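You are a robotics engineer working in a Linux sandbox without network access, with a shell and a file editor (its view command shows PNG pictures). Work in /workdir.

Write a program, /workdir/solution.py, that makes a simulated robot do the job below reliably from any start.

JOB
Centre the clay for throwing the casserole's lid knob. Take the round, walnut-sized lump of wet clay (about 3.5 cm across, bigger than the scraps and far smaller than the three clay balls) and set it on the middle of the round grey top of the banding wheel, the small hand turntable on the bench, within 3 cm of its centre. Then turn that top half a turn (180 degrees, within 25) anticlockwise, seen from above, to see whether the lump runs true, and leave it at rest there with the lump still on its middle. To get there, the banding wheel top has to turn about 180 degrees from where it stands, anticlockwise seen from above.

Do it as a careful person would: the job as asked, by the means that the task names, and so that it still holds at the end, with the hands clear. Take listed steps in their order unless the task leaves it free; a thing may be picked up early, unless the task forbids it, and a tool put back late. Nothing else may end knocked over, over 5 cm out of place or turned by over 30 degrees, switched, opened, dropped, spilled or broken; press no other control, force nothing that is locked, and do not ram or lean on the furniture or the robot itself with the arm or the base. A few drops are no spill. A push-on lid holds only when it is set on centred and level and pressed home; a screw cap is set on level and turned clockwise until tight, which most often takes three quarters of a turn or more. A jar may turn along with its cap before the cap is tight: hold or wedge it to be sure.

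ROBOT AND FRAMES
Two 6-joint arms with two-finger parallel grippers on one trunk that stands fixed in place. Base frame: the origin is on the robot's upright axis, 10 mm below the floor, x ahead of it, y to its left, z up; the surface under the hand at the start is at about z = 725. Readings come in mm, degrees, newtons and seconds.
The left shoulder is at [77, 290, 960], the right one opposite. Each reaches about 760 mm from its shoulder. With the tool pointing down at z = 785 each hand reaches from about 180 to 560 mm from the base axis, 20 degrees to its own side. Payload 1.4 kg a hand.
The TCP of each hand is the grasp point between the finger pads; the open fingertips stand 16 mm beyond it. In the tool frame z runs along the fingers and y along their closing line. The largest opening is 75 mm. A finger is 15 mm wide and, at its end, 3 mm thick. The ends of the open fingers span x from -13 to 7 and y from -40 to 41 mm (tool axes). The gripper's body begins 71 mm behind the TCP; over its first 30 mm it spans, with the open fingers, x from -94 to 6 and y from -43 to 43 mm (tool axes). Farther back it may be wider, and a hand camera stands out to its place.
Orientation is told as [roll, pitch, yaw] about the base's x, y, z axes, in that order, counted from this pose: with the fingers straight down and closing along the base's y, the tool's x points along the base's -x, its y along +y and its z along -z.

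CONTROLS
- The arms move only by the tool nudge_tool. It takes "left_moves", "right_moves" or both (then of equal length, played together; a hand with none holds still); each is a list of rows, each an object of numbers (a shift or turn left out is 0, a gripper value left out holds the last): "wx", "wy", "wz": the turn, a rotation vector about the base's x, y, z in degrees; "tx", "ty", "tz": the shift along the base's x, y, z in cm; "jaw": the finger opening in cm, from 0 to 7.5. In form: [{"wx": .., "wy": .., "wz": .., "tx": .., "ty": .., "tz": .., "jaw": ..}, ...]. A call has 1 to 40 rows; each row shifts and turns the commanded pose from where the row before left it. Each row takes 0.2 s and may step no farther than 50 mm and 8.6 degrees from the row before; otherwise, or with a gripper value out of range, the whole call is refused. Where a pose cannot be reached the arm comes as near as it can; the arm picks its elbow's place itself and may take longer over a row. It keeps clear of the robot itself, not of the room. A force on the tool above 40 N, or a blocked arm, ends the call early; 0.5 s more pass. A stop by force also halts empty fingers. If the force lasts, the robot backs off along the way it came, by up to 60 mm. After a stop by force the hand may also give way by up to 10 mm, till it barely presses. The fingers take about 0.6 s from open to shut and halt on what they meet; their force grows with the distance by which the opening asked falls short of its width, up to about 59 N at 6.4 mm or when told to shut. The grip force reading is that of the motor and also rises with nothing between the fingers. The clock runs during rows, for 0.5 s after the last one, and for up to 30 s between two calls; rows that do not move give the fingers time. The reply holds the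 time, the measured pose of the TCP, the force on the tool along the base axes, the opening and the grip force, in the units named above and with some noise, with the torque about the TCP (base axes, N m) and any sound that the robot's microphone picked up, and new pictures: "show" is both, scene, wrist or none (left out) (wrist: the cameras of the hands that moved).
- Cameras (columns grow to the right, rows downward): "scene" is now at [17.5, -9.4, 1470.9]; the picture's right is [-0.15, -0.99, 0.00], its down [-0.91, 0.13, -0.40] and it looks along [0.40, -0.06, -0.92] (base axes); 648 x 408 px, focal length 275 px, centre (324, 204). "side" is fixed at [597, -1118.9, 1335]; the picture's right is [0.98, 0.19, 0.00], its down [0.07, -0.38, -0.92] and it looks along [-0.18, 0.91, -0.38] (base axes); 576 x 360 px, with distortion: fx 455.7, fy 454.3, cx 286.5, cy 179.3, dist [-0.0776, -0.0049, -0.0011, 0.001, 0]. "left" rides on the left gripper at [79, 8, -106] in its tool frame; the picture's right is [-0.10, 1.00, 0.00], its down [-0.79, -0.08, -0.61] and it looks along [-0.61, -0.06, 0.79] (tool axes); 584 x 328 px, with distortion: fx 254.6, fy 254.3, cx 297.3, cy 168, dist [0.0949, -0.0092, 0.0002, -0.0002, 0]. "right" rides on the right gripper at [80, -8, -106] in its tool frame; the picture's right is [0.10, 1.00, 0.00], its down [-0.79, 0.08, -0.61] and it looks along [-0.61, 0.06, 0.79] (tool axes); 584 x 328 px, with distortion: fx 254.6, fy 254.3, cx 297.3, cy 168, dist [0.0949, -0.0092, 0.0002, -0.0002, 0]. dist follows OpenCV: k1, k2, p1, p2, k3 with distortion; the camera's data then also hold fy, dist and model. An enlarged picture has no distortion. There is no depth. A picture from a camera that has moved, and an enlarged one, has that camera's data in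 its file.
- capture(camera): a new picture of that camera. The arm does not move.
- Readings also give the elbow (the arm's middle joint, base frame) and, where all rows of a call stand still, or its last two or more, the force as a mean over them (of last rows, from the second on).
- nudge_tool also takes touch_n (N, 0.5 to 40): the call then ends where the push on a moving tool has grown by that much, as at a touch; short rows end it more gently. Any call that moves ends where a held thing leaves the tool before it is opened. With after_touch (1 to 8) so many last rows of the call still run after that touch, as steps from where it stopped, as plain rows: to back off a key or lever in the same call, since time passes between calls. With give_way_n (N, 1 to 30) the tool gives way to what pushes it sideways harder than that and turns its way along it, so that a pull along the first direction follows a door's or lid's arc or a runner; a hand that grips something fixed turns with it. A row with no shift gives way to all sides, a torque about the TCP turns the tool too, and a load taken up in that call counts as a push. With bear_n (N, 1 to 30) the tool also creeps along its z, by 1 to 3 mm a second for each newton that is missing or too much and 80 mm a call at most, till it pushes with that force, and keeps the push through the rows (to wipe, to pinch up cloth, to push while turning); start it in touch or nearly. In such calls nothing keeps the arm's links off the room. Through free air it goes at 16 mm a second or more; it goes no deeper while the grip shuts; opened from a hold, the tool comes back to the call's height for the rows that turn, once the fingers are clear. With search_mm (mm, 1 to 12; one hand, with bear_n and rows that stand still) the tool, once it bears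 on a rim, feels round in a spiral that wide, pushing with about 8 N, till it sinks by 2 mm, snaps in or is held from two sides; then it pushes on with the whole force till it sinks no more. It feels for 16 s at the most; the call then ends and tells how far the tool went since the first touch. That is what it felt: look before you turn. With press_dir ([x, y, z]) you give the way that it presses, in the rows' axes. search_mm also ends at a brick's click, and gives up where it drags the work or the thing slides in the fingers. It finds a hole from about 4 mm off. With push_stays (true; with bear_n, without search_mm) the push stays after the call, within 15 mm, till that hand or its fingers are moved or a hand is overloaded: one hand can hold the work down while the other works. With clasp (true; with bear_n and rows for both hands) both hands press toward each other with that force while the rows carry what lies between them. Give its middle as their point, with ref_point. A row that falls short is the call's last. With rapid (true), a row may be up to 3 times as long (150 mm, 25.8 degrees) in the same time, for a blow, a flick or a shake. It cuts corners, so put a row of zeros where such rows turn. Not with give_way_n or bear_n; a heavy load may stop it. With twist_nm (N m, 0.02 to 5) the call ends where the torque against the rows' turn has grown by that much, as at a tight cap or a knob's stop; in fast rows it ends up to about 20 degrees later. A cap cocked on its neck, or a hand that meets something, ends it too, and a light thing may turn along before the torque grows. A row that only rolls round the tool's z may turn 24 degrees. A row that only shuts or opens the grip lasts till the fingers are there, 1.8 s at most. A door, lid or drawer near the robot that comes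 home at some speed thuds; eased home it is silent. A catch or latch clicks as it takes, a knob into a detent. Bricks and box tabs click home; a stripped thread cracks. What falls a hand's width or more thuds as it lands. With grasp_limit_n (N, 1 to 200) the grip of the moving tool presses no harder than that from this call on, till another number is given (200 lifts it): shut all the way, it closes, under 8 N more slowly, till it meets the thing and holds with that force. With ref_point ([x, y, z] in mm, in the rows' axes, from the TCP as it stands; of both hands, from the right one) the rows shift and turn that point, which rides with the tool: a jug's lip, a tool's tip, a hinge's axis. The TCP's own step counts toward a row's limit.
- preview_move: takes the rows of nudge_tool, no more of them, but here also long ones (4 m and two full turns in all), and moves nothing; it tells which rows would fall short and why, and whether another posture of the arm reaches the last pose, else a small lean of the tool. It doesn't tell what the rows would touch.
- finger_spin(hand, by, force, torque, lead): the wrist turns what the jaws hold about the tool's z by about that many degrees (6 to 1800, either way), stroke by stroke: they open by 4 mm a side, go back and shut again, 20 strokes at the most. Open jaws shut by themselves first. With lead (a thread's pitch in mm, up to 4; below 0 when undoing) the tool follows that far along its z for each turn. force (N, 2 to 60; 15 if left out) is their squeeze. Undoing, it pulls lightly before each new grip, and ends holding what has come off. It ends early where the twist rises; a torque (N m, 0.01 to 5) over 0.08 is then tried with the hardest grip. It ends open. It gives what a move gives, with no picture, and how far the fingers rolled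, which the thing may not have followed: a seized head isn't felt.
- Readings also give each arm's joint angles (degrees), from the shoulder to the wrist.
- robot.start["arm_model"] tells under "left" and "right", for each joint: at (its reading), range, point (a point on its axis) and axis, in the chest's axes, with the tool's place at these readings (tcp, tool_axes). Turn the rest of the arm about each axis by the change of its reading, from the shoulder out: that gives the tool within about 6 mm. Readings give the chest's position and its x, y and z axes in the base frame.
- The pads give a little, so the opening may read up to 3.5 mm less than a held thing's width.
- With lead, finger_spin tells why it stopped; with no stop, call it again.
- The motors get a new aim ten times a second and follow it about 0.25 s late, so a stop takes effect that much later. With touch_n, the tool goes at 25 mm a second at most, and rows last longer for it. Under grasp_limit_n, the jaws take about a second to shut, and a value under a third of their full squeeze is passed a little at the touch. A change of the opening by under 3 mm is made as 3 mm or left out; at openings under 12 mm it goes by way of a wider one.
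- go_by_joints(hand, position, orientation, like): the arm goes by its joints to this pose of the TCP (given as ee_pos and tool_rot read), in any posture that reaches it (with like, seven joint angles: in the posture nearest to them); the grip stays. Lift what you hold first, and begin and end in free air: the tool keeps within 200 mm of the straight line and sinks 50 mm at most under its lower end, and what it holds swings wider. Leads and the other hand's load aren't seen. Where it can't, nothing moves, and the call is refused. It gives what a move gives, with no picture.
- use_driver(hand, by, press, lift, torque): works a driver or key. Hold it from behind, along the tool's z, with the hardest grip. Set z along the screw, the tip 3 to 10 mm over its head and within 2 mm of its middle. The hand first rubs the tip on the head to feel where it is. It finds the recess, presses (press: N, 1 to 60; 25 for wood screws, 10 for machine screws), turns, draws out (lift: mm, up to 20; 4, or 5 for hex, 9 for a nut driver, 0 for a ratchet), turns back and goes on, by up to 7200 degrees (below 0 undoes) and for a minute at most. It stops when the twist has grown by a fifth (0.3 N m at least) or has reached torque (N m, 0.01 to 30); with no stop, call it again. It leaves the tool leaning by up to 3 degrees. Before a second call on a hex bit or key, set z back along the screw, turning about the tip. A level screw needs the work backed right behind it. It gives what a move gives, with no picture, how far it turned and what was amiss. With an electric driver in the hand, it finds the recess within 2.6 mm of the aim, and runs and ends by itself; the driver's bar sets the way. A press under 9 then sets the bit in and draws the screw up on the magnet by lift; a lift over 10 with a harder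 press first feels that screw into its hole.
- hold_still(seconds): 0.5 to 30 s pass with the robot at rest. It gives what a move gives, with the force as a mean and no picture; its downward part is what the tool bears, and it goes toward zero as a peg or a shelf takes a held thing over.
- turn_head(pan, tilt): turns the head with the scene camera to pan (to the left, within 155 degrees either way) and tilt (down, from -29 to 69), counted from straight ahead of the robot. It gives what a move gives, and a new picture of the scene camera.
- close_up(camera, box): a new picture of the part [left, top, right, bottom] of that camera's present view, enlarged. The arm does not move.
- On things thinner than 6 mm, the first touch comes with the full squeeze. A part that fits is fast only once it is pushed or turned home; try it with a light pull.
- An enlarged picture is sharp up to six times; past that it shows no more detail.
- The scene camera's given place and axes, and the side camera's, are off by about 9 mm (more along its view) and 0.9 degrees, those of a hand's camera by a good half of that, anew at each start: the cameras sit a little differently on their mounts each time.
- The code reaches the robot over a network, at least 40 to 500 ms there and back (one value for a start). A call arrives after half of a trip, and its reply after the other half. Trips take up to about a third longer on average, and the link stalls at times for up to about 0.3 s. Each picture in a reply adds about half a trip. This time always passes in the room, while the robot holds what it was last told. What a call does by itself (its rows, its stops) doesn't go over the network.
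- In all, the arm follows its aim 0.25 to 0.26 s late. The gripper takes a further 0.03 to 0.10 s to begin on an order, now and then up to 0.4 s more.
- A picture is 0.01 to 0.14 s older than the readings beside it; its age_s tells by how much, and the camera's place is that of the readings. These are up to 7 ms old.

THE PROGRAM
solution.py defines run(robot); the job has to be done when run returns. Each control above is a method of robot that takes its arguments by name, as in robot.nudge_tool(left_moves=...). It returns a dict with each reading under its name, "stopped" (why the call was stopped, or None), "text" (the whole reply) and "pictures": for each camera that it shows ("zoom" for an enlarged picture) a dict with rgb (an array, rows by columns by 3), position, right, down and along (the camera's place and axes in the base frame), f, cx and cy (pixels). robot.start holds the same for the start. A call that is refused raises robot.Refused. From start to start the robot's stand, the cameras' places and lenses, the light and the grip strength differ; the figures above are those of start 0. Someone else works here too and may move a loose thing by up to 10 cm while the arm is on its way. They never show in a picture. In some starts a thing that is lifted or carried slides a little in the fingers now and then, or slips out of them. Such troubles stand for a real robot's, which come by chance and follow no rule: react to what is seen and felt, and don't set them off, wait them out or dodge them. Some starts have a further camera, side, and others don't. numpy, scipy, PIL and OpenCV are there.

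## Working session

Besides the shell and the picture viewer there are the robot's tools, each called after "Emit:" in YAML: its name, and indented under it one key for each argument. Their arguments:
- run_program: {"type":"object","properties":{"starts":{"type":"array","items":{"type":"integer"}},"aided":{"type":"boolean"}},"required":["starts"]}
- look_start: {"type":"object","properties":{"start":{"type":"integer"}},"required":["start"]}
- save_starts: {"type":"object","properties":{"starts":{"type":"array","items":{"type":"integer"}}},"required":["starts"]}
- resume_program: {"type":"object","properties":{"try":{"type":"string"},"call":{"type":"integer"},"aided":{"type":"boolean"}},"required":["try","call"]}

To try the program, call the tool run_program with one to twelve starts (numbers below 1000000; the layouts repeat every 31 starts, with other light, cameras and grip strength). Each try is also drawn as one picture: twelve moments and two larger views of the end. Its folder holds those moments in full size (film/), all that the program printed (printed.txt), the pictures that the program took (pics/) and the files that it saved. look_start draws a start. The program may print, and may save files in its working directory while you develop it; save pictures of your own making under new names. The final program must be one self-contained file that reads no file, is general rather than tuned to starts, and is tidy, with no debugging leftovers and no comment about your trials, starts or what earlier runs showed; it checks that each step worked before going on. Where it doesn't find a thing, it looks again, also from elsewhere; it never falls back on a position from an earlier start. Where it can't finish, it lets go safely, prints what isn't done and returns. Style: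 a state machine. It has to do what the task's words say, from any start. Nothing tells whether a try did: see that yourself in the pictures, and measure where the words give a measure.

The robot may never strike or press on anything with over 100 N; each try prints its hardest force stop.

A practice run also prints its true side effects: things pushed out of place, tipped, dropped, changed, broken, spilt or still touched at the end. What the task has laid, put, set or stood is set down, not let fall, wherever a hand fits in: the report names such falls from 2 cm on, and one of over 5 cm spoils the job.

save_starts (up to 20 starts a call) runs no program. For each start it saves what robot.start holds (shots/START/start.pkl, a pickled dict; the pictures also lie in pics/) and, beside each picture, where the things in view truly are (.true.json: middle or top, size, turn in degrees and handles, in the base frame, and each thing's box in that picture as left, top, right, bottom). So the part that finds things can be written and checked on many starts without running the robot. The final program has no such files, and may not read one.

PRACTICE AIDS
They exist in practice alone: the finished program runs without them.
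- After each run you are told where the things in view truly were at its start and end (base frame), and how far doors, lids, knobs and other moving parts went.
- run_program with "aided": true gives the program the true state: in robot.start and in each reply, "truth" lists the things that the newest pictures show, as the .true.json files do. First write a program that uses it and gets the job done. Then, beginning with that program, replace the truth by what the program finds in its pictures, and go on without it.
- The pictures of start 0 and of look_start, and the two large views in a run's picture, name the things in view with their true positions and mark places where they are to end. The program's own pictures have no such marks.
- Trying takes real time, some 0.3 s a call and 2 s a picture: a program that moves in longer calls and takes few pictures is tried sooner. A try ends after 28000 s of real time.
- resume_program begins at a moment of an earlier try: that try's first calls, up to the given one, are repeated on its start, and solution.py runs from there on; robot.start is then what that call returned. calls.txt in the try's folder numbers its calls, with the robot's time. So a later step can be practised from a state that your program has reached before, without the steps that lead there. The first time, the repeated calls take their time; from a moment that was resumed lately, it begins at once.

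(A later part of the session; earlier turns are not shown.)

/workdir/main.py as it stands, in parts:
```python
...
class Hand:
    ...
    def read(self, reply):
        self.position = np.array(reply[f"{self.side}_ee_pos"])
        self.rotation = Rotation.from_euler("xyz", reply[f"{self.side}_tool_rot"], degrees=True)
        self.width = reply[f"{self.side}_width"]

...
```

Emit:
run_program:
  starts: [0,5,27]
  aided: true

```text
start 0: the program ran to its end; ended at 180 s after 176 calls; force stops 0; side effects: none; picture: runs/024_start0/film.png
truly, at the start (base frame, mm): small clay lump middle [655.0, 177.0, 739.0]; banding wheel top [404.0, -193.0, 806.0], turned 169.0 degrees; banding wheel top middle [404.0, -193.0, 797.0], turned to -0.0 degrees (shut 0.0, open 360.0); banding wheel middle [404.0, -193.0, 750.0], turned 169.0 degrees; muddy round sponge middle [540.0, 223.0, 736.0]; middle-sized clay ball middle [580.0, -5.0, 756.0]; wet clay dab middle [508.0, 294.0, 738.0]; pointed wooden rib middle [599.0, 158.0, 728.0], turned -91.0 degrees; top bench drawer middle [412.0, -126.0, 584.0], slid to 0.0 (shut 0.0, open 360.0)
truly, at the end (base frame, mm): small clay lump middle [403.0, -195.0, 819.0]; banding wheel top [404.0, -193.0, 806.0], turned -13.0 degrees; banding wheel top middle [404.0, -193.0, 797.0], turned to 178.4 degrees (shut 0.0, open 360.0); dry clay scrap middle [318.0, -542.0, 730.0], turned -91.0 degrees; dry clay scrap middle [268.0, -541.0, 727.0], turned -91.0 degrees; plaster block middle [327.0, -643.0, 742.0], turned -91.0 degrees; kitchen scale tare button middle [516.0, -576.0, 744.0], slid to -0.0 (shut 0.0, open 2.0); wet clay dab middle [508.0, 294.0, 738.0]; kitchen scale middle [599.0,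 -516.0, 734.0], turned -87.0 degrees; muddy loop tool middle [333.0, -816.0, 732.0], turned -91.0 degrees; banding wheel middle [404.0, -193.0, 750.0], turned 169.0 degrees; dry clay crumb middle [540.0, 481.0, 652.0], turned -71.0 degrees; dry clay crumb middle [541.0, 512.0, 647.0], turned -91.0 degrees; muddy round sponge middle [540.0, 223.0, 736.0]
truly, parts that move: banding wheel top turns from 0 (shut) to 360 (open) degrees: -0 at the start, -0.5 to 178.6 on the way, 178.4 at the end; top bench drawer slides from 0 (shut) to 360 (open) mm: 0 at the start, 0 to 0 on the way, 0 at the end; kitchen scale tare button slides from 0 (shut) to 2 (open) mm: -0 at the start, -0 to -0 on the way, -0 at the end
The lump is 2 mm off the middle, the top at 179 degrees.
Done.

start 5: the program ran to its end; ended at 158 s after 144 calls; force stops 0; side effects: none; picture: runs/024_start5/film.png
truly, at the start (base frame, mm): small clay lump middle [656.0, 193.0, 735.0]; banding wheel top [405.0, -176.0, 802.0], turned 169.0 degrees; banding wheel top middle [405.0, -176.0, 794.0], turned to -0.0 degrees (shut 0.0, open 360.0); banding wheel middle [405.0, -176.0, 746.0], turned 169.0 degrees; middle-sized clay ball middle [581.0, 11.0, 752.0]; muddy round sponge middle [541.0, 239.0, 733.0]; wet clay dab middle [510.0, 310.0, 734.0]; top bench drawer middle [413.0, -110.0, 581.0], slid to 0.0 (shut 0.0, open 360.0); pointed wooden rib middle [600.0, 174.0, 724.0], turned -91.0 degrees
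truly, at the end (base frame, mm): small clay lump middle [400.0, -181.0, 816.0]; banding wheel top [405.0, -176.0, 802.0], turned -6.0 degrees; banding wheel top middle [405.0, -176.0, 794.0], turned to 184.8 degrees (shut 0.0, open 360.0); dry clay scrap middle [319.0, -525.0, 727.0], turned -91.0 degrees; plaster block middle [328.0, -626.0, 738.0], turned -91.0 degrees; kitchen scale tare button middle [516.0, -559.0, 741.0], slid to -0.0 (shut 0.0, open 2.0); wet clay dab middle [510.0, 310.0, 734.0]; kitchen scale middle [599.0, -500.0, 730.0], turned -87.0 degrees; muddy loop tool middle [333.0, -799.0, 729.0], turned -91.0 degrees; banding wheel middle [405.0, -176.0, 746.0], turned 169.0 degrees; muddy round sponge middle [541.0, 239.0, 733.0]; dry clay crumb middle [542.0, 498.0, 649.0], turned -71.0 degrees; dry clay crumb middle [543.0, 528.0, 643.0], turned -91.0 degrees
truly, parts that move: banding wheel top turns from 0 (shut) to 360 (open) degrees: -0 at the start, -0 to 184.9 on the way, 184.8 at the end; top bench drawer slides from 0 (shut) to 360 (open) mm: 0 at the start, 0 to 0 on the way, 0 at the end; kitchen scale tare button slides from 0 (shut) to 2 (open) mm: -0 at the start, -0 to -0 on the way, -0 at the end; middle bench drawer slides from 0 (shut) to 360 (open) mm: 0 at the start, 0 to 0 on the way, 0 at the end
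The lump is 6 mm off the middle, the top at 185 degrees.
Done.

start 27: the program ran to its end; ended at 369 s after 292 calls; force stops 0; side effects: none; picture: runs/024_start27/film.png
truly, at the start (base frame, mm): small clay lump middle [598.0, 216.0, 732.0]; banding wheel top [688.0, -221.0, 800.0], turned -145.0 degrees; banding wheel top middle [688.0, -221.0, 791.0], turned to -0.0 degrees (shut 0.0, open 360.0); wet clay dab middle [412.0, 193.0, 732.0]; muddy round sponge middle [485.0, 166.0, 730.0]; pointed wooden rib middle [573.0, 163.0, 722.0], turned -45.0 degrees; dry clay crumb middle [372.0, 297.0, 640.0], turned -35.0 degrees; dry clay crumb middle [301.0, 347.0, 646.0], turned -25.0 degrees; square wooden rib middle [554.0, 300.0, 721.0], turned -45.0 degrees; dry clay crumb middle [400.0, 328.0, 640.0], turned 25.0 degrees; dry clay crumb middle [421.0, 319.0, 640.0], turned 55.0 degrees; dry clay chip middle [445.0, 304.0, 640.0], turned -45.0 degrees; dry clay crumb middle [279.0, 369.0, 641.0], turned -45.0 degrees; dry clay chip middle [459.0, 318.0, 640.0], turned -45.0 degrees; dry clay scrap middle [608.0, 278.0, 725.0], turned 54.0 degrees; banding wheel middle [688.0, -221.0, 744.0], turned -145.0 degrees
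truly, at the end (base frame, mm): small clay lump middle [682.0, -228.0, 813.0]; banding wheel top [688.0, -221.0, 800.0], turned 38.0 degrees; banding wheel top middle [688.0, -221.0, 791.0], turned to 183.3 degrees (shut 0.0, open 360.0); wet clay casserole middle [353.0, 502.0, 767.0]; muddy throwing bat middle [353.0, 502.0, 687.0], turned -45.0 degrees; wheel head middle [353.0, 502.0, 674.0], turned to 0.0 degrees (shut 0.0, open 360.0); dry clay crumb middle [279.0, 369.0, 641.0], turned -45.0 degrees; dry clay crumb middle [301.0, 347.0, 646.0], turned -25.0 degrees; dry clay crumb middle [427.0, 365.0, 641.0], turned 5.0 degrees; dry clay crumb middle [458.0, 389.0, 639.0], turned 85.0 degrees; wet clay dab middle [412.0, 193.0, 732.0]; dry clay crumb middle [400.0, 328.0, 640.0], turned 25.0 degrees; square wooden rib middle [554.0, 300.0, 721.0], turned -45.0 degrees; dry clay crumb middle [372.0, 297.0, 640.0], turned -35.0 degrees; dry clay crumb middle [421.0, 319.0, 640.0], turned 55.0 degrees; dry clay chip middle [470.0, 335.0, 640.0], turned -45.0 degrees
truly, parts that move: banding wheel top turns from 0 (shut) to 360 (open) degrees: -0 at the start, -4.4 to 183.3 on the way, 183.3 at the end; wheel head turns from 0 (shut) to 360 (open) degrees: 0 at the start, 0 to 0 on the way, 0 at the end; top bench drawer slides from 0 (shut) to 360 (open) mm: 0 at the start, 0 to 0 on the way, 0 at the end; wheel reverse switch turns from 0 (shut) to 24 (open) degrees: -0 at the start, -0 to -0 on the way, -0 at the end; middle bench drawer slides from 0 (shut) to 360 (open) mm: 0 at the start, 0 to 0 on the way, 0 at the end; kitchen scale tare button slides from 0 (shut) to 2 (open) mm: -0 at the start, -0 to -0 on the way, -0 at the end
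The lump is 9 mm off the middle, the top at 183 degrees.
Done.
```

```bash
cd /workdir && python sm.py 024 && python - <<'EOF'
import re,ast
src=open('main.py').read()
print('longest line',max(len(l) for l in src.splitlines()))
t=ast.parse(src)
names=[n.id for a in t.body if isinstance(a,ast.Assign) for tg in a.targets for n in ast.walk(tg) if isinstance(n,ast.Name)]
names+=[n.name for n in ast.walk(t) if isinstance(n,(ast.FunctionDef,ast.ClassDef))]
for n in set(names):
    if len(re.findall(r'\b'+n+r'\b',src))<2: print('unused',n)
EOF
python -m pyflakes main.py 2>&1 | head
```

```text
start0 |SURV W0.59 L1.46 L1.70 L1.41 |REAC L1.76 L2.04 L2.26 |GRAS lrest(-11,0,-8)ln34 L1.97 miss(17,-3,-2)c1 lrest(-11,1,-4)ln34 L1.75 miss(12,-3,-1)c3 w33 |CARR W0.43 |SET_ lrest(4,2,-2)ln36 |SURV W0.61 0° L2.29 |TURN W0.58 98° 150° 168° 176° 178° rrest(169,-17,-2)ln13 |SURV W0.64 179° L2.41 |FINI
start5 |SURV W0.63 L1.69 L1.88 L1.77 |REAC L1.73 L2.05 L2.29 |GRAS lrest(-9,-1,-3)ln36 L1.76 miss(7,-2,-6)c4 w34 |CARR W0.32 |SET_ lrest(8,1,8)ln37 |SURV W0.62 25° L2.30 |TURN W0.51 109° 162° 179° 185° rrest(163,29,-5)ln13 |SURV W0.66 185° L2.36 |FINI
start27 |SURV W0.57 L1.66 L1.77 |REAC L1.96 L1.95 L2.16 |GRAS lrest(-7,-0,3)ln24 L2.26 miss(5,-0,-4)c1 w30 |CARR |SET_ lrest(4,0,0)ln23 |SURV W0.53 0° L2.09 L2.51 |REAC L2.09 L2.14 L2.29 |GRAS rrest(-9,-1,-1)ln36 L2.36 miss(-0,3,-4)c4 rrest(-9,-1,-2)ln36 L2.36 miss(6,1,-4)c6 w35 |CARR W- W- W0.36 |SET_ rrest(3,2,9)ln46 |SURV W0.46 0° L2.23 |TURN W0.38 27°(0.29) 61° 69° rrest(-57,-80,6)ln43 |SURV W0.53 68° L2.09 |TURN W0.54 90°(0.32) 134° rrest(-54,-80,6)ln43 |SURV W0.56 134° L2.12 |TURN W0.39 152° 175° 184° rrest(-31,-62,4)ln36 |SURV W0.49 183° L2.18 |FINI
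longest line 106
python3.13: No module named pyflakes
```

View /workdir/runs/024_start0/film.png

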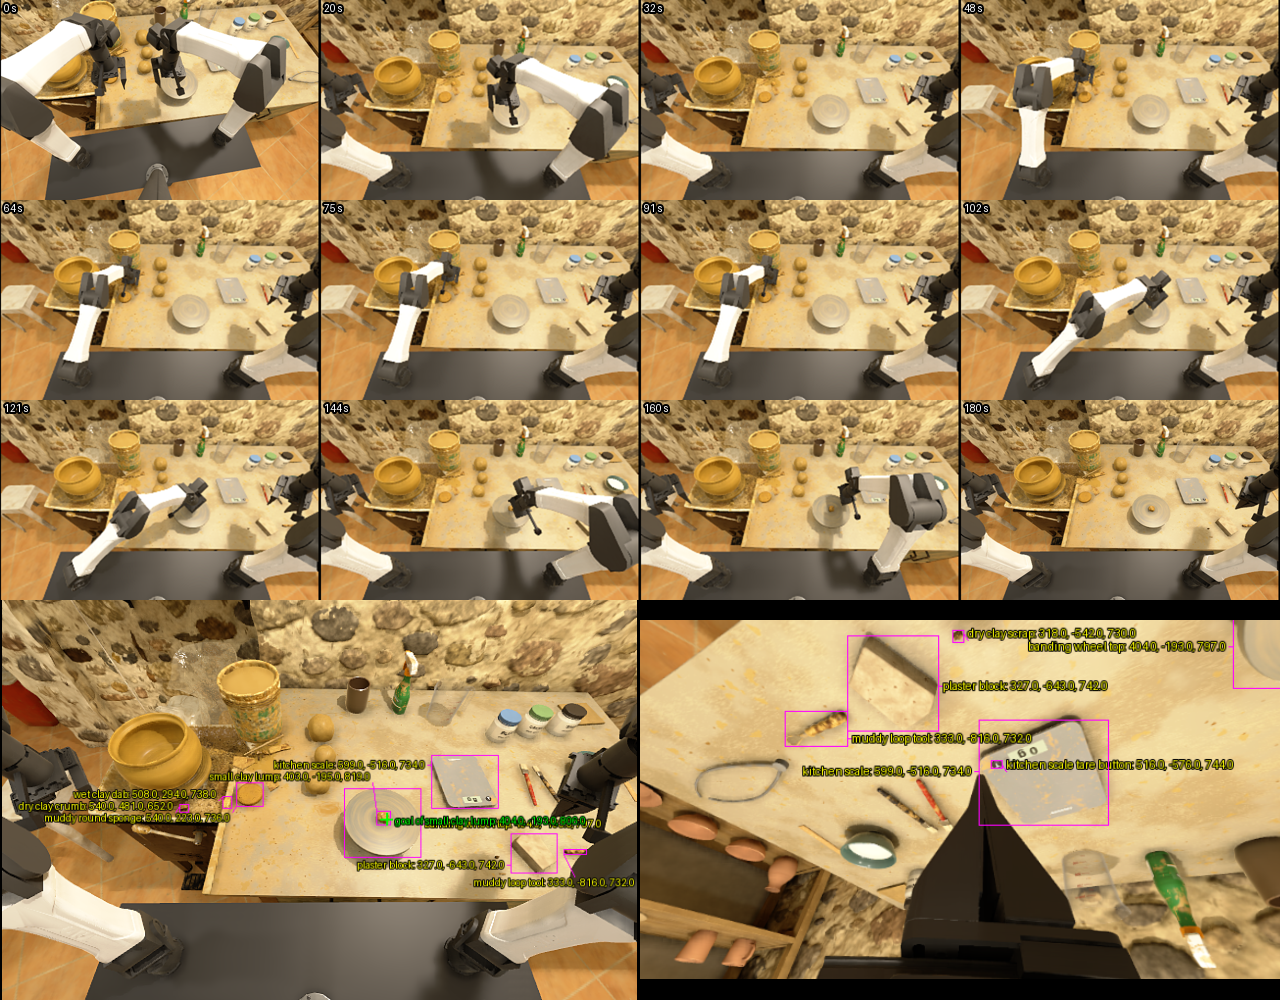

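```bash
cd /workdir && cp main.py solution.py && python -c "
import ast;ast.parse(open('solution.py').read())
for s in (3001,3034,4102,5217,6338,8449,9560,10671,123782,345893,567904,789015): print(s,s%31)"; grep -n "open(\|pickle\|truth" solution.py
```

```text
3001 25
3034 27
4102 10
5217 9
6338 14
8449 17
9560 12
10671 7
123782 30
345893 26
567904 15
789015 3
```

Emit:
run_program:
  starts: [3001,3034,4102,5217,6338,8449,9560,10671,123782,345893,567904,789015]

```text
start 3001: the program ran to its end; ended at 125 s after 109 calls; force stops 0; side effects: none; picture: runs/025_start3001/film.png
truly, at the start (base frame, mm): small clay lump middle [638.0, 177.0, 721.0]; banding wheel top [374.0, -184.0, 788.0], turned 167.0 degrees; banding wheel top middle [374.0, -184.0, 780.0], turned to -0.0 degrees (shut 0.0, open 360.0); banding wheel middle [374.0, -184.0, 732.0], turned 167.0 degrees; middle-sized clay ball middle [557.0, -3.0, 738.0]; muddy round sponge middle [524.0, 227.0, 719.0]; wet clay dab middle [495.0, 298.0, 720.0]; pointed wooden rib middle [581.0, 159.0, 710.0], turned -93.0 degrees; small clay ball middle [673.0, -35.0, 735.0]
truly, at the end (base frame, mm): small clay lump middle [374.0, -187.0, 802.0]; banding wheel top [374.0, -184.0, 788.0], turned -16.0 degrees; banding wheel top middle [374.0, -184.0, 780.0], turned to 177.2 degrees (shut 0.0, open 360.0); plaster block middle [282.0, -631.0, 724.0], turned -93.0 degrees; kitchen scale tare button middle [472.0, -571.0, 726.0], slid to -0.0 (shut 0.0, open 2.0); kitchen scale middle [557.0, -515.0, 716.0], turned -89.0 degrees; wet clay dab middle [495.0, 298.0, 720.0]; banding wheel middle [374.0, -184.0, 732.0], turned 167.0 degrees; muddy loop tool middle [281.0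, -804.0, 714.0], turned -93.0 degrees; muddy round sponge middle [524.0, 227.0, 719.0]; dry clay crumb middle [534.0, 485.0, 635.0], turned -73.0 degrees; dry clay crumb middle [536.0, 515.0, 629.0], turned -93.0 degrees
truly, parts that move: banding wheel top turns from 0 (shut) to 360 (open) degrees: -0 at the start, -0.1 to 177.2 on the way, 177.2 at the end; kitchen scale tare button slides from 0 (shut) to 2 (open) mm: -0 at the start, -0 to -0 on the way, -0 at the end
The lump is 2 mm off the middle, the top at 177 degrees.
Done.

start 3034: the program ran to its end; ended at 268 s after 244 calls; force stops 0; side effects: none; picture: runs/025_start3034/film.png
truly, at the start (base frame, mm): small clay lump middle [598.0, 216.0, 719.0]; banding wheel top [688.0, -221.0, 787.0], turned -145.0 degrees; banding wheel top middle [688.0, -221.0, 778.0], turned to -0.0 degrees (shut 0.0, open 360.0); wet clay dab middle [412.0, 193.0, 719.0]; muddy round sponge middle [485.0, 166.0, 717.0]; pointed wooden rib middle [573.0, 163.0, 709.0], turned -45.0 degrees; dry clay crumb middle [372.0, 297.0, 627.0], turned -35.0 degrees; square wooden rib middle [554.0, 300.0, 708.0], turned -45.0 degrees; dry clay chip middle [445.0, 304.0, 627.0], turned -45.0 degrees; dry clay crumb middle [301.0, 347.0, 633.0], turned -25.0 degrees; dry clay crumb middle [421.0, 319.0, 627.0], turned 55.0 degrees; dry clay crumb middle [400.0, 328.0, 627.0], turned 25.0 degrees; banding wheel middle [688.0, -221.0, 731.0], turned -145.0 degrees; dry clay scrap middle [608.0, 278.0, 712.0], turned 54.0 degrees; dry clay chip middle [459.0, 318.0, 627.0], turned -45.0 degrees; middle-sized clay ball middle [676.0, 35.0, 737.0]
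truly, at the end (base frame, mm): small clay lump middle [686.0, -219.0, 800.0]; banding wheel top [688.0, -221.0, 787.0], turned 35.0 degrees; banding wheel top middle [688.0, -221.0, 778.0], turned to 180.1 degrees (shut 0.0, open 360.0); wet clay casserole middle [353.0, 502.0, 754.0]; muddy throwing bat middle [353.0, 502.0, 674.0], turned -45.0 degrees; wheel head middle [353.0, 502.0, 661.0], turned to 0.0 degrees (shut 0.0, open 360.0); dry clay crumb middle [279.0, 369.0, 628.0], turned -45.0 degrees; dry clay crumb middle [301.0, 347.0, 633.0], turned -25.0 degrees; dry clay crumb middle [427.0, 365.0, 628.0], turned 5.0 degrees; wet clay dab middle [412.0, 193.0, 719.0]; dry clay crumb middle [458.0, 389.0, 626.0], turned 85.0 degrees; dry clay crumb middle [400.0, 328.0, 627.0], turned 25.0 degrees; square wooden rib middle [554.0, 300.0, 708.0], turned -45.0 degrees; dry clay crumb middle [489.0, 434.0, 626.0], turned -25.0 degrees; dry clay crumb middle [372.0, 297.0, 627.0], turned -35.0 degrees; dry clay crumb middle [421.0, 319.0, 627.0], turned 55.0 degrees
truly, parts that move: banding wheel top turns from 0 (shut) to 360 (open) degrees: -0 at the start, -4.4 to 180.1 on the way, 180.1 at the end; wheel head turns from 0 (shut) to 360 (open) degrees: 0 at the start, 0 to 0 on the way, 0 at the end; top bench drawer slides from 0 (shut) to 360 (open) mm: 0 at the start, 0 to 0 on the way, 0 at the end; wheel reverse switch turns from 0 (shut) to 24 (open) degrees: -0 at the start, -0 to -0 on the way, -0 at the end; middle bench drawer slides from 0 (shut) to 360 (open) mm: 0 at the start, 0 to 0 on the way, 0 at the end; kitchen scale tare button slides from 0 (shut) to 2 (open) mm: -0 at the start, -0 to -0 on the way, -0 at the end
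The lump is 5 mm off the middle, the top at 180 degrees.
Done.

start 4102: the program ran to its end; ended at 151 s after 113 calls; force stops 0; side effects: none; picture: runs/025_start4102/film.png
truly, at the start (base frame, mm): small clay lump middle [616.0, 247.0, 724.0]; banding wheel top [405.0, -147.0, 791.0], turned 175.0 degrees; banding wheel top middle [405.0, -147.0, 783.0], turned to -0.0 degrees (shut 0.0, open 360.0); banding wheel middle [405.0, -147.0, 735.0], turned 175.0 degrees; middle-sized clay ball middle [560.0, 58.0, 741.0]; muddy round sponge middle [497.0, 281.0, 722.0]; wet clay dab middle [458.0, 348.0, 723.0]; pointed wooden rib middle [562.0, 222.0, 713.0], turned -85.0 degrees; top bench drawer middle [405.0, -80.0, 570.0], slid to 0.0 (shut 0.0, open 360.0); small clay ball middle [680.0, 43.0, 738.0]
truly, at the end (base frame, mm): small clay lump middle [406.0, -146.0, 805.0]; banding wheel top [405.0, -147.0, 791.0], turned -7.0 degrees; banding wheel top middle [405.0, -147.0, 783.0], turned to 178.2 degrees (shut 0.0, open 360.0); dry clay scrap middle [305.0, -507.0, 712.0], turned -85.0 degrees; dry clay scrap middle [355.0, -502.0, 716.0], turned -85.0 degrees; plaster block middle [375.0, -602.0, 727.0], turned -85.0 degrees; wet clay dab middle [458.0, 348.0, 723.0]; kitchen scale tare button middle [555.0, -516.0, 729.0], slid to -0.0 (shut 0.0, open 2.0); muddy round sponge middle [497.0, 281.0, 722.0]; muddy loop tool middle [398.0, -774.0, 718.0], turned -85.0 degrees; dry clay crumb middle [471.0, 538.0, 638.0], turned -65.0 degrees; dry clay crumb middle [468.0, 568.0, 632.0], turned -85.0 degrees; wet clay casserole middle [610.0, 624.0, 758.0]; dry clay crumb middle [494.0, 453.0, 632.0], turned -75.0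 degrees; kitchen scale middle [631.0, -449.0, 719.0], turned -81.0 degrees
truly, parts that move: banding wheel top turns from 0 (shut) to 360 (open) degrees: -0 at the start, -0 to 178.3 on the way, 178.2 at the end; top bench drawer slides from 0 (shut) to 360 (open) mm: 0 at the start, 0 to 0 on the way, 0 at the end; kitchen scale tare button slides from 0 (shut) to 2 (open) mm: -0 at the start, -0 to -0 on the way, -0 at the end; middle bench drawer slides from 0 (shut) to 360 (open) mm: 0 at the start, 0 to 0 on the way, 0 at the end
The lump is 3 mm off the middle, the top at 178 degrees.
Done.

start 5217: the program ran to its end; ended at 145 s after 104 calls; force stops 0; side effects: none; picture: runs/025_start5217/film.png
truly, at the start (base frame, mm): small clay lump middle [643.0, 201.0, 734.0]; banding wheel top [404.0, -176.0, 802.0], turned 171.0 degrees; banding wheel top middle [404.0, -176.0, 793.0], turned to -0.0 degrees (shut 0.0, open 360.0); banding wheel middle [404.0, -176.0, 746.0], turned 171.0 degrees; middle-sized clay ball middle [574.0, 16.0, 752.0]; muddy round sponge middle [527.0, 244.0, 732.0]; wet clay dab middle [493.0, 313.0, 734.0]; top bench drawer middle [409.0, -109.0, 580.0], slid to 0.0 (shut 0.0, open 360.0); pointed wooden rib middle [588.0, 180.0, 724.0], turned -89.0 degrees
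truly, at the end (base frame, mm): small clay lump middle [401.0, -169.0, 815.0]; banding wheel top [404.0, -176.0, 802.0], turned -11.0 degrees; banding wheel top middle [404.0, -176.0, 793.0], turned to 178.0 degrees (shut 0.0, open 360.0); dry clay scrap middle [327.0, -527.0, 726.0], turned -89.0 degrees; dry clay scrap middle [277.0, -527.0, 723.0], turned -89.0 degrees; plaster block middle [340.0, -628.0, 738.0], turned -89.0 degrees; kitchen scale tare button middle [526.0, -556.0, 740.0], slid to -0.0 (shut 0.0, open 2.0); wet clay dab middle [493.0, 313.0, 734.0]; kitchen scale middle [607.0, -494.0, 730.0], turned -85.0 degrees; banding wheel middle [404.0, -176.0, 746.0], turned 171.0 degrees; dry clay crumb middle [520.0, 502.0, 648.0], turned -69.0 degrees; muddy loop tool middle [350.0, -801.0, 728.0], turned -89.0 degrees; dry clay crumb middle [520.0, 532.0, 643.0], turned -89.0 degrees; muddy round sponge middle [527.0, 244.0, 732.0]
truly, parts that move: banding wheel top turns from 0 (shut) to 360 (open) degrees: -0 at the start, -0 to 178 on the way, 178 at the end; top bench drawer slides from 0 (shut) to 360 (open) mm: 0 at the start, 0 to 0 on the way, 0 at the end; kitchen scale tare button slides from 0 (shut) to 2 (open) mm: -0 at the start, -0 to -0 on the way, -0 at the end
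The lump is 9 mm off the middle, the top at 178 degrees.
Done.

start 6338: the program ran to its end; ended at 157 s after 136 calls; force stops 0; side effects: none; picture: runs/025_start6338/film.png
truly, at the start (base frame, mm): small clay lump middle [675.0, 222.0, 722.0]; banding wheel top [431.0, -153.0, 789.0], turned 170.0 degrees; banding wheel top middle [431.0, -153.0, 781.0], turned to -0.0 degrees (shut 0.0, open 360.0); banding wheel middle [431.0, -153.0, 734.0], turned 170.0 degrees; muddy round sponge middle [559.0, 266.0, 720.0]; wet clay dab middle [526.0, 336.0, 721.0]; middle-sized clay ball middle [604.0, 38.0, 740.0]; pointed wooden rib middle [620.0, 202.0, 712.0], turned -90.0 degrees; top bench drawer middle [437.0, -86.0, 568.0], slid to 0.0 (shut 0.0, open 360.0); square wooden rib middle [702.0, 312.0, 711.0], turned -90.0 degrees; dry clay scrap middle [725.0, 259.0, 715.0], turned 9.0 degrees
truly, at the end (base frame, mm): small clay lump middle [425.0, -149.0, 803.0]; banding wheel top [431.0, -153.0, 789.0], turned -11.0 degrees; banding wheel top middle [431.0, -153.0, 781.0], turned to 178.7 degrees (shut 0.0, open 360.0); dry clay scrap middle [301.0, -502.0, 711.0], turned -90.0 degrees; dry clay scrap middle [351.0, -502.0, 714.0], turned -90.0 degrees; plaster block middle [362.0, -604.0, 726.0], turned -90.0 degrees; kitchen scale tare button middle [549.0, -533.0, 728.0], slid to -0.0 (shut 0.0, open 2.0); wet clay dab middle [526.0, 336.0, 721.0]; muddy loop tool middle [371.0, -777.0, 716.0], turned -90.0 degrees; kitchen scale middle [631.0, -473.0, 718.0], turned -86.0 degrees; muddy round sponge middle [559.0, 266.0, 720.0]
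truly, parts that move: banding wheel top turns from 0 (shut) to 360 (open) degrees: -0 at the start, -0 to 178.7 on the way, 178.7 at the end; top bench drawer slides from 0 (shut) to 360 (open) mm: 0 at the start, 0 to 0 on the way, 0 at the end; kitchen scale tare button slides from 0 (shut) to 2 (open) mm: -0 at the start, -0 to -0 on the way, -0 at the end; middle bench drawer slides from 0 (shut) to 360 (open) mm: 0 at the start, 0 to 0 on the way, 0 at the end
Setback in grasp: the fingers did not close on the lump
The lump is 7 mm off the middle, the top at 178 degrees.
Done.

start 8449: the program ran to its end; ended at 136 s after 105 calls; force stops 0; side effects: none; picture: runs/025_start8449/film.png
truly, at the start (base frame, mm): small clay lump middle [643.0, 300.0, 733.0]; banding wheel top [436.0, -96.0, 800.0], turned 175.0 degrees; banding wheel top middle [436.0, -96.0, 792.0], turned to -0.0 degrees (shut 0.0, open 360.0); banding wheel middle [436.0, -96.0, 744.0], turned 175.0 degrees; muddy round sponge middle [524.0, 333.0, 731.0]; wet clay dab middle [485.0, 399.0, 732.0]; middle-sized clay ball middle [590.0, 110.0, 750.0]; pointed wooden rib middle [590.0, 275.0, 722.0], turned -85.0 degrees; top bench drawer middle [436.0, -29.0, 579.0], slid to 0.0 (shut 0.0, open 360.0); dry clay scrap middle [690.0, 342.0, 726.0], turned 15.0 degrees; square wooden rib middle [662.0, 393.0, 722.0], turned -85.0 degrees
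truly, at the end (base frame, mm): small clay lump middle [430.0, -98.0, 814.0]; banding wheel top [436.0, -96.0, 800.0], turned -7.0 degrees; banding wheel top middle [436.0, -96.0, 792.0], turned to 178.0 degrees (shut 0.0, open 360.0); dry clay scrap middle [340.0, -456.0, 721.0], turned -85.0 degrees; dry clay scrap middle [390.0, -452.0, 725.0], turned -85.0 degrees; plaster block middle [410.0, -552.0, 736.0], turned -85.0 degrees; wet clay dab middle [485.0, 399.0, 732.0]; muddy round sponge middle [524.0, 333.0, 731.0]; muddy loop tool middle [436.0, -723.0, 726.0], turned -85.0 degrees; kitchen scale tare button middle [590.0, -464.0, 738.0], slid to -0.0 (shut 0.0, open 2.0); dry clay crumb middle [496.0, 589.0, 647.0], turned -65.0 degrees; dry clay crumb middle [519.0, 505.0, 641.0], turned -75.0 degrees; dry clay crumb middle [493.0, 620.0, 641.0], turned -85.0 degrees
truly, parts that move: banding wheel top turns from 0 (shut) to 360 (open) degrees: -0 at the start, -0 to 178 on the way, 178 at the end; top bench drawer slides from 0 (shut) to 360 (open) mm: 0 at the start, 0 to 0 on the way, 0 at the end; kitchen scale tare button slides from 0 (shut) to 2 (open) mm: -0 at the start, -0 to -0 on the way, -0 at the end; middle bench drawer slides from 0 (shut) to 360 (open) mm: 0 at the start, 0 to 0 on the way, 0 at the end
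The lump is 7 mm off the middle, the top at 178 degrees.
Done.

start 9560: the program ran to its end; ended at 138 s after 110 calls; force stops 0; side effects: none; picture: runs/025_start9560/film.png
truly, at the start (base frame, mm): small clay lump middle [618.0, 255.0, 736.0]; banding wheel top [420.0, -146.0, 803.0], turned 177.0 degrees; banding wheel top middle [420.0, -146.0, 795.0], turned to -0.0 degrees (shut 0.0, open 360.0); banding wheel middle [420.0, -146.0, 747.0], turned 177.0 degrees; muddy round sponge middle [498.0, 285.0, 734.0]; wet clay dab middle [457.0, 351.0, 735.0]; middle-sized clay ball middle [569.0, 64.0, 753.0]; pointed wooden rib middle [565.0, 229.0, 725.0], turned -83.0 degrees
truly, at the end (base frame, mm): small clay lump middle [416.0, -139.0, 817.0]; banding wheel top [420.0, -146.0, 803.0], turned -4.0 degrees; banding wheel top middle [420.0, -146.0, 795.0], turned to 179.0 degrees (shut 0.0, open 360.0); dry clay scrap middle [333.0, -509.0, 724.0], turned -83.0 degrees; dry clay scrap middle [382.0, -503.0, 728.0], turned -83.0 degrees; plaster block middle [405.0, -602.0, 739.0], turned -83.0 degrees; wet clay dab middle [457.0, 351.0, 735.0]; muddy round sponge middle [498.0, 285.0, 734.0]; kitchen scale tare button middle [583.0, -510.0, 741.0], slid to -0.0 (shut 0.0, open 2.0); dry clay crumb middle [463.0, 541.0, 650.0], turned -63.0 degrees; dry clay crumb middle [460.0, 571.0, 644.0], turned -83.0 degrees; muddy loop tool middle [435.0, -772.0, 730.0], turned -83.0 degrees; dry clay crumb middle [489.0, 457.0, 644.0], turned -73.0 degrees; wet clay casserole middle [599.0, 631.0, 770.0]; dry clay crumb middle [530.0, 465.0, 643.0], turned -13.0 degrees; dry clay crumb middle [541.0, 445.0, 644.0], turned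 17.0 degrees
truly, parts that move: banding wheel top turns from 0 (shut) to 360 (open) degrees: -0 at the start, -0 to 179 on the way, 179 at the end; kitchen scale tare button slides from 0 (shut) to 2 (open) mm: -0 at the start, -0 to -0 on the way, -0 at the end; top bench drawer slides from 0 (shut) to 360 (open) mm: 0 at the start, 0 to 0 on the way, 0 at the end; middle bench drawer slides from 0 (shut) to 360 (open) mm: 0 at the start, 0 to 0 on the way, 0 at the end
The lump is 10 mm off the middle, the top at 179 degrees.
Done.

start 10671: the program ran to its end; ended at 132 s after 108 calls; force stops 0; side effects: none; picture: runs/025_start10671/film.png
truly, at the start (base frame, mm): small clay lump middle [628.0, 225.0, 726.0]; banding wheel top [377.0, -145.0, 793.0], turned 169.0 degrees; banding wheel top middle [377.0, -145.0, 785.0], turned to -0.0 degrees (shut 0.0, open 360.0); banding wheel middle [377.0, -145.0, 738.0], turned 169.0 degrees; muddy round sponge middle [513.0, 271.0, 724.0]; wet clay dab middle [482.0, 341.0, 725.0]; pointed wooden rib middle [572.0, 206.0, 716.0], turned -91.0 degrees; middle-sized clay ball middle [554.0, 42.0, 744.0]; square wooden rib middle [657.0, 314.0, 715.0], turned -91.0 degrees; dry clay scrap middle [679.0, 261.0, 719.0], turned 8.0 degrees; dry clay scrap middle [690.0, 245.0, 717.0], turned -68.0 degrees; wet clay scrap middle [691.0, 292.0, 717.0]; small clay ball middle [671.0, 14.0, 741.0]; dry clay crumb middle [528.0, 443.0, 634.0], turned -81.0 degrees; wet clay scrap middle [703.0, 264.0, 722.0]; wet clay scrap middle [707.0, 239.0, 720.0]
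truly, at the end (base frame, mm): small clay lump middle [374.0, -149.0, 807.0]; banding wheel top [377.0, -145.0, 793.0], turned -15.0 degrees; banding wheel top middle [377.0, -145.0, 785.0], turned to 176.0 degrees (shut 0.0, open 360.0); dry clay scrap middle [291.0, -493.0, 718.0], turned -91.0 degrees; plaster block middle [300.0, -595.0, 730.0], turned -91.0 degrees; kitchen scale tare button middle [488.0, -528.0, 732.0], slid to -0.0 (shut 0.0, open 2.0); wet clay dab middle [482.0, 341.0, 725.0]; kitchen scale middle [571.0, -469.0, 722.0], turned -87.0 degrees; muddy loop tool middle [306.0, -768.0, 720.0], turned -91.0 degrees; muddy round sponge middle [513.0, 271.0, 724.0]; dry clay crumb middle [514.0, 529.0, 640.0], turned -71.0 degrees; dry clay crumb middle [515.0, 559.0, 635.0], turned -91.0 degrees; dry clay crumb middle [528.0, 443.0, 634.0], turned -81.0 degrees; banding wheel middle [377.0, -145.0, 738.0], turned 169.0 degrees
truly, parts that move: banding wheel top turns from 0 (shut) to 360 (open) degrees: -0 at the start, -1.4 to 176.1 on the way, 176 at the end; kitchen scale tare button slides from 0 (shut) to 2 (open) mm: -0 at the start, -0 to -0 on the way, -0 at the end
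The lump is 5 mm off the middle, the top at 176 degrees.
Done.

start 123782: the program ran to its end; ended at 162 s after 127 calls; force stops 0; side effects: none; picture: runs/025_start123782/film.png
truly, at the start (base frame, mm): small clay lump middle [697.0, 193.0, 736.0]; banding wheel top [433.0, -167.0, 803.0], turned 167.0 degrees; banding wheel top middle [433.0, -167.0, 795.0], turned to -0.0 degrees (shut 0.0, open 360.0); banding wheel middle [433.0, -167.0, 747.0], turned 167.0 degrees; wet clay dab middle [555.0, 315.0, 735.0]; muddy round sponge middle [584.0, 243.0, 734.0]; pointed wooden rib middle [640.0, 176.0, 725.0], turned -93.0 degrees; middle-sized clay ball middle [615.0, 13.0, 753.0]; square wooden rib middle [729.0, 282.0, 725.0], turned -93.0 degrees; dry clay scrap middle [749.0, 227.0, 729.0], turned 6.0 degrees
truly, at the end (base frame, mm): small clay lump middle [435.0, -169.0, 817.0]; banding wheel top [433.0, -167.0, 803.0], turned -15.0 degrees; banding wheel top middle [433.0, -167.0, 795.0], turned to 178.7 degrees (shut 0.0, open 360.0); dry clay scrap middle [333.0, -512.0, 728.0], turned -93.0 degrees; dry clay scrap middle [283.0, -510.0, 724.0], turned -93.0 degrees; plaster block middle [339.0, -614.0, 739.0], turned -93.0 degrees; kitchen scale tare button middle [529.0, -554.0, 742.0], slid to -0.0 (shut 0.0, open 2.0); wet clay dab middle [555.0, 315.0, 735.0]; muddy loop tool middle [338.0, -787.0, 730.0], turned -93.0 degrees; kitchen scale middle [615.0, -498.0, 731.0], turned -89.0 degrees; banding wheel middle [433.0, -167.0, 747.0], turned 167.0 degrees; muddy round sponge middle [584.0, 243.0, 734.0]
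truly, parts that move: banding wheel top turns from 0 (shut) to 360 (open) degrees: -0 at the start, -0.3 to 178.7 on the way, 178.7 at the end; kitchen scale tare button slides from 0 (shut) to 2 (open) mm: -0 at the start, -0 to -0 on the way, -0 at the end; top bench drawer slides from 0 (shut) to 360 (open) mm: 0 at the start, 0 to 0 on the way, 0 at the end; middle bench drawer slides from 0 (shut) to 360 (open) mm: 0 at the start, 0 to 0 on the way, 0 at the end
The lump is 1 mm off the middle, the top at 179 degrees.
Done.

start 345893: the program ran to its end; ended at 118 s after 102 calls; force stops 0; side effects: none; picture: runs/025_start345893/film.png
truly, at the start (base frame, mm): small clay lump middle [680.0, 257.0, 724.0]; banding wheel top [462.0, -133.0, 792.0], turned 174.0 degrees; banding wheel top middle [462.0, -133.0, 783.0], turned to -0.0 degrees (shut 0.0, open 360.0); muddy round sponge middle [562.0, 293.0, 722.0]; wet clay dab middle [525.0, 361.0, 723.0]; banding wheel middle [462.0, -133.0, 736.0], turned 174.0 degrees; pointed wooden rib middle [626.0, 233.0, 714.0], turned -86.0 degrees; middle-sized clay ball middle [621.0, 69.0, 742.0]
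truly, at the end (base frame, mm): small clay lump middle [458.0, -132.0, 805.0]; banding wheel top [462.0, -133.0, 792.0], turned -7.0 degrees; banding wheel top middle [462.0, -133.0, 783.0], turned to 179.0 degrees (shut 0.0, open 360.0); dry clay scrap middle [355.0, -490.0, 713.0], turned -86.0 degrees; dry clay scrap middle [405.0, -487.0, 716.0], turned -86.0 degrees; plaster block middle [423.0, -588.0, 728.0], turned -86.0 degrees; wet clay dab middle [525.0, 361.0, 723.0]; kitchen scale tare button middle [605.0, -505.0, 730.0], slid to -0.0 (shut 0.0, open 2.0); muddy loop tool middle [443.0, -759.0, 718.0], turned -86.0 degrees; muddy round sponge middle [562.0, 293.0, 722.0]
truly, parts that move: banding wheel top turns from 0 (shut) to 360 (open) degrees: -0 at the start, -0.1 to 179 on the way, 179 at the end; kitchen scale tare button slides from 0 (shut) to 2 (open) mm: -0 at the start, -0 to -0 on the way, -0 at the end; top bench drawer slides from 0 (shut) to 360 (open) mm: 0 at the start, 0 to 0 on the way, 0 at the end; middle bench drawer slides from 0 (shut) to 360 (open) mm: 0 at the start, 0 to 0 on the way, 0 at the end
The lump is 6 mm off the middle, the top at 179 degrees.
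Done.

start 567904: the program ran to its end; ended at 162 s after 133 calls; force stops 0; side effects: none; picture: runs/025_start567904/film.png
truly, at the start (base frame, mm): small clay lump middle [647.0, 186.0, 726.0]; banding wheel top [401.0, -187.0, 793.0], turned 170.0 degrees; banding wheel top middle [401.0, -187.0, 784.0], turned to -0.0 degrees (shut 0.0, open 360.0); banding wheel middle [401.0, -187.0, 737.0], turned 170.0 degrees; middle-sized clay ball middle [575.0, 3.0, 743.0]; muddy round sponge middle [532.0, 231.0, 723.0]; wet clay dab middle [499.0, 301.0, 725.0]; pointed wooden rib middle [591.0, 166.0, 715.0], turned -90.0 degrees
truly, at the end (base frame, mm): small clay lump middle [406.0, -184.0, 807.0]; banding wheel top [401.0, -187.0, 793.0], turned -12.0 degrees; banding wheel top middle [401.0, -187.0, 784.0], turned to 178.8 degrees (shut 0.0, open 360.0); dry clay scrap middle [319.0, -536.0, 717.0], turned -90.0 degrees; plaster block middle [329.0, -638.0, 729.0], turned -90.0 degrees; kitchen scale tare button middle [517.0, -568.0, 731.0], slid to -0.0 (shut 0.0, open 2.0); wet clay dab middle [499.0, 301.0, 725.0]; kitchen scale middle [599.0, -508.0, 721.0], turned -86.0 degrees; banding wheel middle [401.0, -187.0, 737.0], turned 170.0 degrees; muddy loop tool middle [337.0, -811.0, 719.0], turned -90.0 degrees; dry clay crumb middle [529.0, 489.0, 639.0], turned -70.0 degrees; dry clay crumb middle [529.0, 519.0, 634.0], turned -90.0 degrees
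truly, parts that move: banding wheel top turns from 0 (shut) to 360 (open) degrees: -0 at the start, -0 to 178.9 on the way, 178.8 at the end; kitchen scale tare button slides from 0 (shut) to 2 (open) mm: -0 at the start, -0 to -0 on the way, -0 at the end; top bench drawer slides from 0 (shut) to 360 (open) mm: 0 at the start, 0 to 0 on the way, 0 at the end
The lump is 7 mm off the middle, the top at 179 degrees.
Done.

start 789015: the program ran to its end; ended at 153 s after 119 calls; force stops 0; side effects: none; picture: runs/025_start789015/film.png
truly, at the start (base frame, mm): small clay lump middle [684.0, 176.0, 736.0]; banding wheel top [432.0, -193.0, 803.0], turned 169.0 degrees; banding wheel top middle [432.0, -193.0, 795.0], turned to -0.0 degrees (shut 0.0, open 360.0); banding wheel middle [432.0, -193.0, 747.0], turned 169.0 degrees; middle-sized clay ball middle [608.0, -6.0, 753.0]; top bench drawer middle [439.0, -126.0, 582.0], slid to 0.0 (shut 0.0, open 360.0); muddy round sponge middle [569.0, 222.0, 733.0]; wet clay dab middle [538.0, 293.0, 735.0]
truly, at the end (base frame, mm): small clay lump middle [430.0, -199.0, 817.0]; banding wheel top [432.0, -193.0, 803.0], turned -14.0 degrees; banding wheel top middle [432.0, -193.0, 795.0], turned to 177.6 degrees (shut 0.0, open 360.0); dry clay scrap middle [293.0, -540.0, 724.0], turned -91.0 degrees; dry clay scrap middle [343.0, -541.0, 727.0], turned -91.0 degrees; plaster block middle [352.0, -642.0, 739.0], turned -91.0 degrees; kitchen scale tare button middle [541.0, -576.0, 741.0], slid to -0.0 (shut 0.0, open 2.0); wet clay dab middle [538.0, 293.0, 735.0]; banding wheel middle [432.0, -193.0, 747.0], turned 169.0 degrees; kitchen scale middle [624.0, -517.0, 731.0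], turned -87.0 degrees; muddy loop tool middle [357.0, -815.0, 729.0], turned -91.0 degrees; dry clay crumb middle [571.0, 481.0, 649.0], turned -71.0 degrees
truly, parts that move: banding wheel top turns from 0 (shut) to 360 (open) degrees: -0 at the start, -0 to 177.6 on the way, 177.6 at the end; top bench drawer slides from 0 (shut) to 360 (open) mm: 0 at the start, 0 to 0 on the way, 0 at the end; kitchen scale tare button slides from 0 (shut) to 2 (open) mm: -0 at the start, -0 to -0 on the way, -0 at the end; middle bench drawer slides from 0 (shut) to 360 (open) mm: 0 at the start, 0 to 0 on the way, 0 at the end
The lump is 6 mm off the middle, the top at 178 degrees.
Done.
```

```bash
cd /workdir && ls runs/025_start6338 runs/025_start6338/pics && cut -c1-220 runs/025_start6338/calls.txt | sed -n 1,90p; cat mont.py
```

```text
runs/025_start6338:
calls.txt
film
film.png
pics
printed.txt
solution.py

runs/025_start6338/pics:
000_left.json
000_left.png
000_right.json
000_right.png
000_scene.json
000_scene.png
000_side.json
000_side.png
003_scene.json
003_scene.png
004_zoom.json
004_zoom.png
005_zoom.json
005_zoom.png
006_zoom.json
006_zoom.png
007_zoom.json
007_zoom.png
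008_zoom.json
008_zoom.png
009_zoom.json
009_zoom.png
010_zoom.json
010_zoom.png
011_zoom.json
011_zoom.png
014_zoom.json
014_zoom.png
016_zoom.json
016_zoom.png
018_zoom.json
018_zoom.png
036_zoom.json
036_zoom.png
048_zoom.json
048_zoom.png
049_zoom.json
049_zoom.png
050_zoom.json
050_zoom.png
051_zoom.json
051_zoom.png
052_zoom.json
052_zoom.png
053_zoom.json
053_zoom.png
054_zoom.json
054_zoom.png
057_zoom.json
057_zoom.png
059_zoom.json
059_zoom.png
061_zoom.json
061_zoom.png
076_zoom.json
076_zoom.png
085_zoom.json
085_zoom.png
113_zoom.json
113_zoom.png
117_zoom.json
117_zoom.png
140_zoom.json
140_zoom.png
143_zoom.json
143_zoom.png
145_zoom.json
145_zoom.png
147_zoom.json
147_zoom.png
149_zoom.json
149_zoom.png
156_zoom.json
156_zoom.png
159_zoom.json
159_zoom.png
1 2.2 s nudge_tool
2 4.8 s nudge_tool
3 6.2 s turn_head
4 6.4 s close_up
5 7.1 s close_up
6 7.9 s close_up
7 8.2 s close_up
8 8.5 s close_up
9 9.1 s close_up
10 9.7 s close_up
11 10.3 s close_up
12 13.8 s nudge_tool
13 13.9 s close_up
14 15.4 s nudge_tool
15 15.5 s close_up
16 16.8 s nudge_tool
17 16.8 s close_up
18 18.0 s nudge_tool
19 18.8 s nudge_tool
20 19.6 s nudge_tool
21 20.4 s nudge_tool
22 21.2 s nudge_tool
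23 22.1 s nudge_tool
24 22.9 s nudge_tool
25 23.7 s nudge_tool
26 24.5 s nudge_tool
27 25.3 s nudge_tool
28 26.1 s nudge_tool
29 26.9 s nudge_tool
30 27.8 s nudge_tool
31 28.6 s nudge_tool
32 29.8 s nudge_tool
33 29.8 s close_up
34 34.5 s nudge_tool
35 35.8 s hold_still
36 37.1 s hold_still
37 37.9 s nudge_tool
38 38.9 s nudge_tool
39 40.6 s nudge_tool
40 42.9 s nudge_tool
41 45.7 s nudge_tool
42 45.8 s close_up
43 46.5 s close_up
44 46.8 s close_up
45 47.0 s close_up
46 47.5 s close_up
47 48.1 s close_up
48 48.8 s close_up
49 52.3 s nudge_tool
50 52.4 s close_up
51 54.0 s nudge_tool
52 54.1 s close_up
53 55.6 s nudge_tool
54 55.7 s close_up
55 56.6 s nudge_tool
56 57.4 s nudge_tool
57 58.3 s nudge_tool
58 59.1 s nudge_tool
59 59.9 s nudge_tool
60 60.7 s nudge_tool
61 61.5 s nudge_tool
62 62.3 s nudge_tool
63 63.1 s nudge_tool
64 64.0 s nudge_tool
65 64.8 s nudge_tool
66 66.0 s nudge_tool
67 66.1 s close_up
68 68.9 s nudge_tool
69 70.2 s hold_still
70 71.2 s nudge_tool
71 72.6 s nudge_tool
72 74.2 s nudge_tool
73 77.8 s nudge_tool
74 77.9 s close_up
75 80.5 s nudge_tool
76 81.8 s hold_still
77 82.6 s nudge_tool
78 83.4 s nudge_tool
79 84.2 s nudge_tool
80 85.0 s nudge_tool
81 85.8 s nudge_tool
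82 86.6 s nudge_tool
83 87.4 s nudge_tool
84 88.2 s nudge_tool
85 89.0 s nudge_tool
86 89.9 s nudge_tool
87 90.7 s nudge_tool
88 91.5 s nudge_tool
89 92.9 s nudge_tool
90 94.2 s hold_still
import sys,cv2,numpy as np
def mont(ims,cols,out,scale=1.0,labels=None):
    h=max(i.shape[0] for i in ims);w=max(i.shape[1] for i in ims)
    rows=(len(ims)+cols-1)//cols
    M=np.zeros((rows*h,cols*w,3),np.uint8)
    for k,i in enumerate(ims):
        i=i.copy()
        if labels: cv2.putText(i,str(labels[k]),(5,20),0,0.6,(255,255,0),2)
        M[k//cols*h:k//cols*h+i.shape[0],k%cols*w:k%cols*w+i.shape[1]]=i
    if scale!=1: M=cv2.resize(M,None,fx=scale,fy=scale,interpolation=cv2.INTER_AREA if scale<1 else cv2.INTER_CUBIC)
    cv2.imwrite(out,M)
if __name__=='__main__':
    out,cols,scale=sys.argv[1],int(sys.argv[2]),float(sys.argv[3])
    fs=sys.argv[4:]
    mont([cv2.imread(f) for f in fs],cols,out,scale,[f.replace('/pics','').replace('.png','')[-24:] for f in fs])
```

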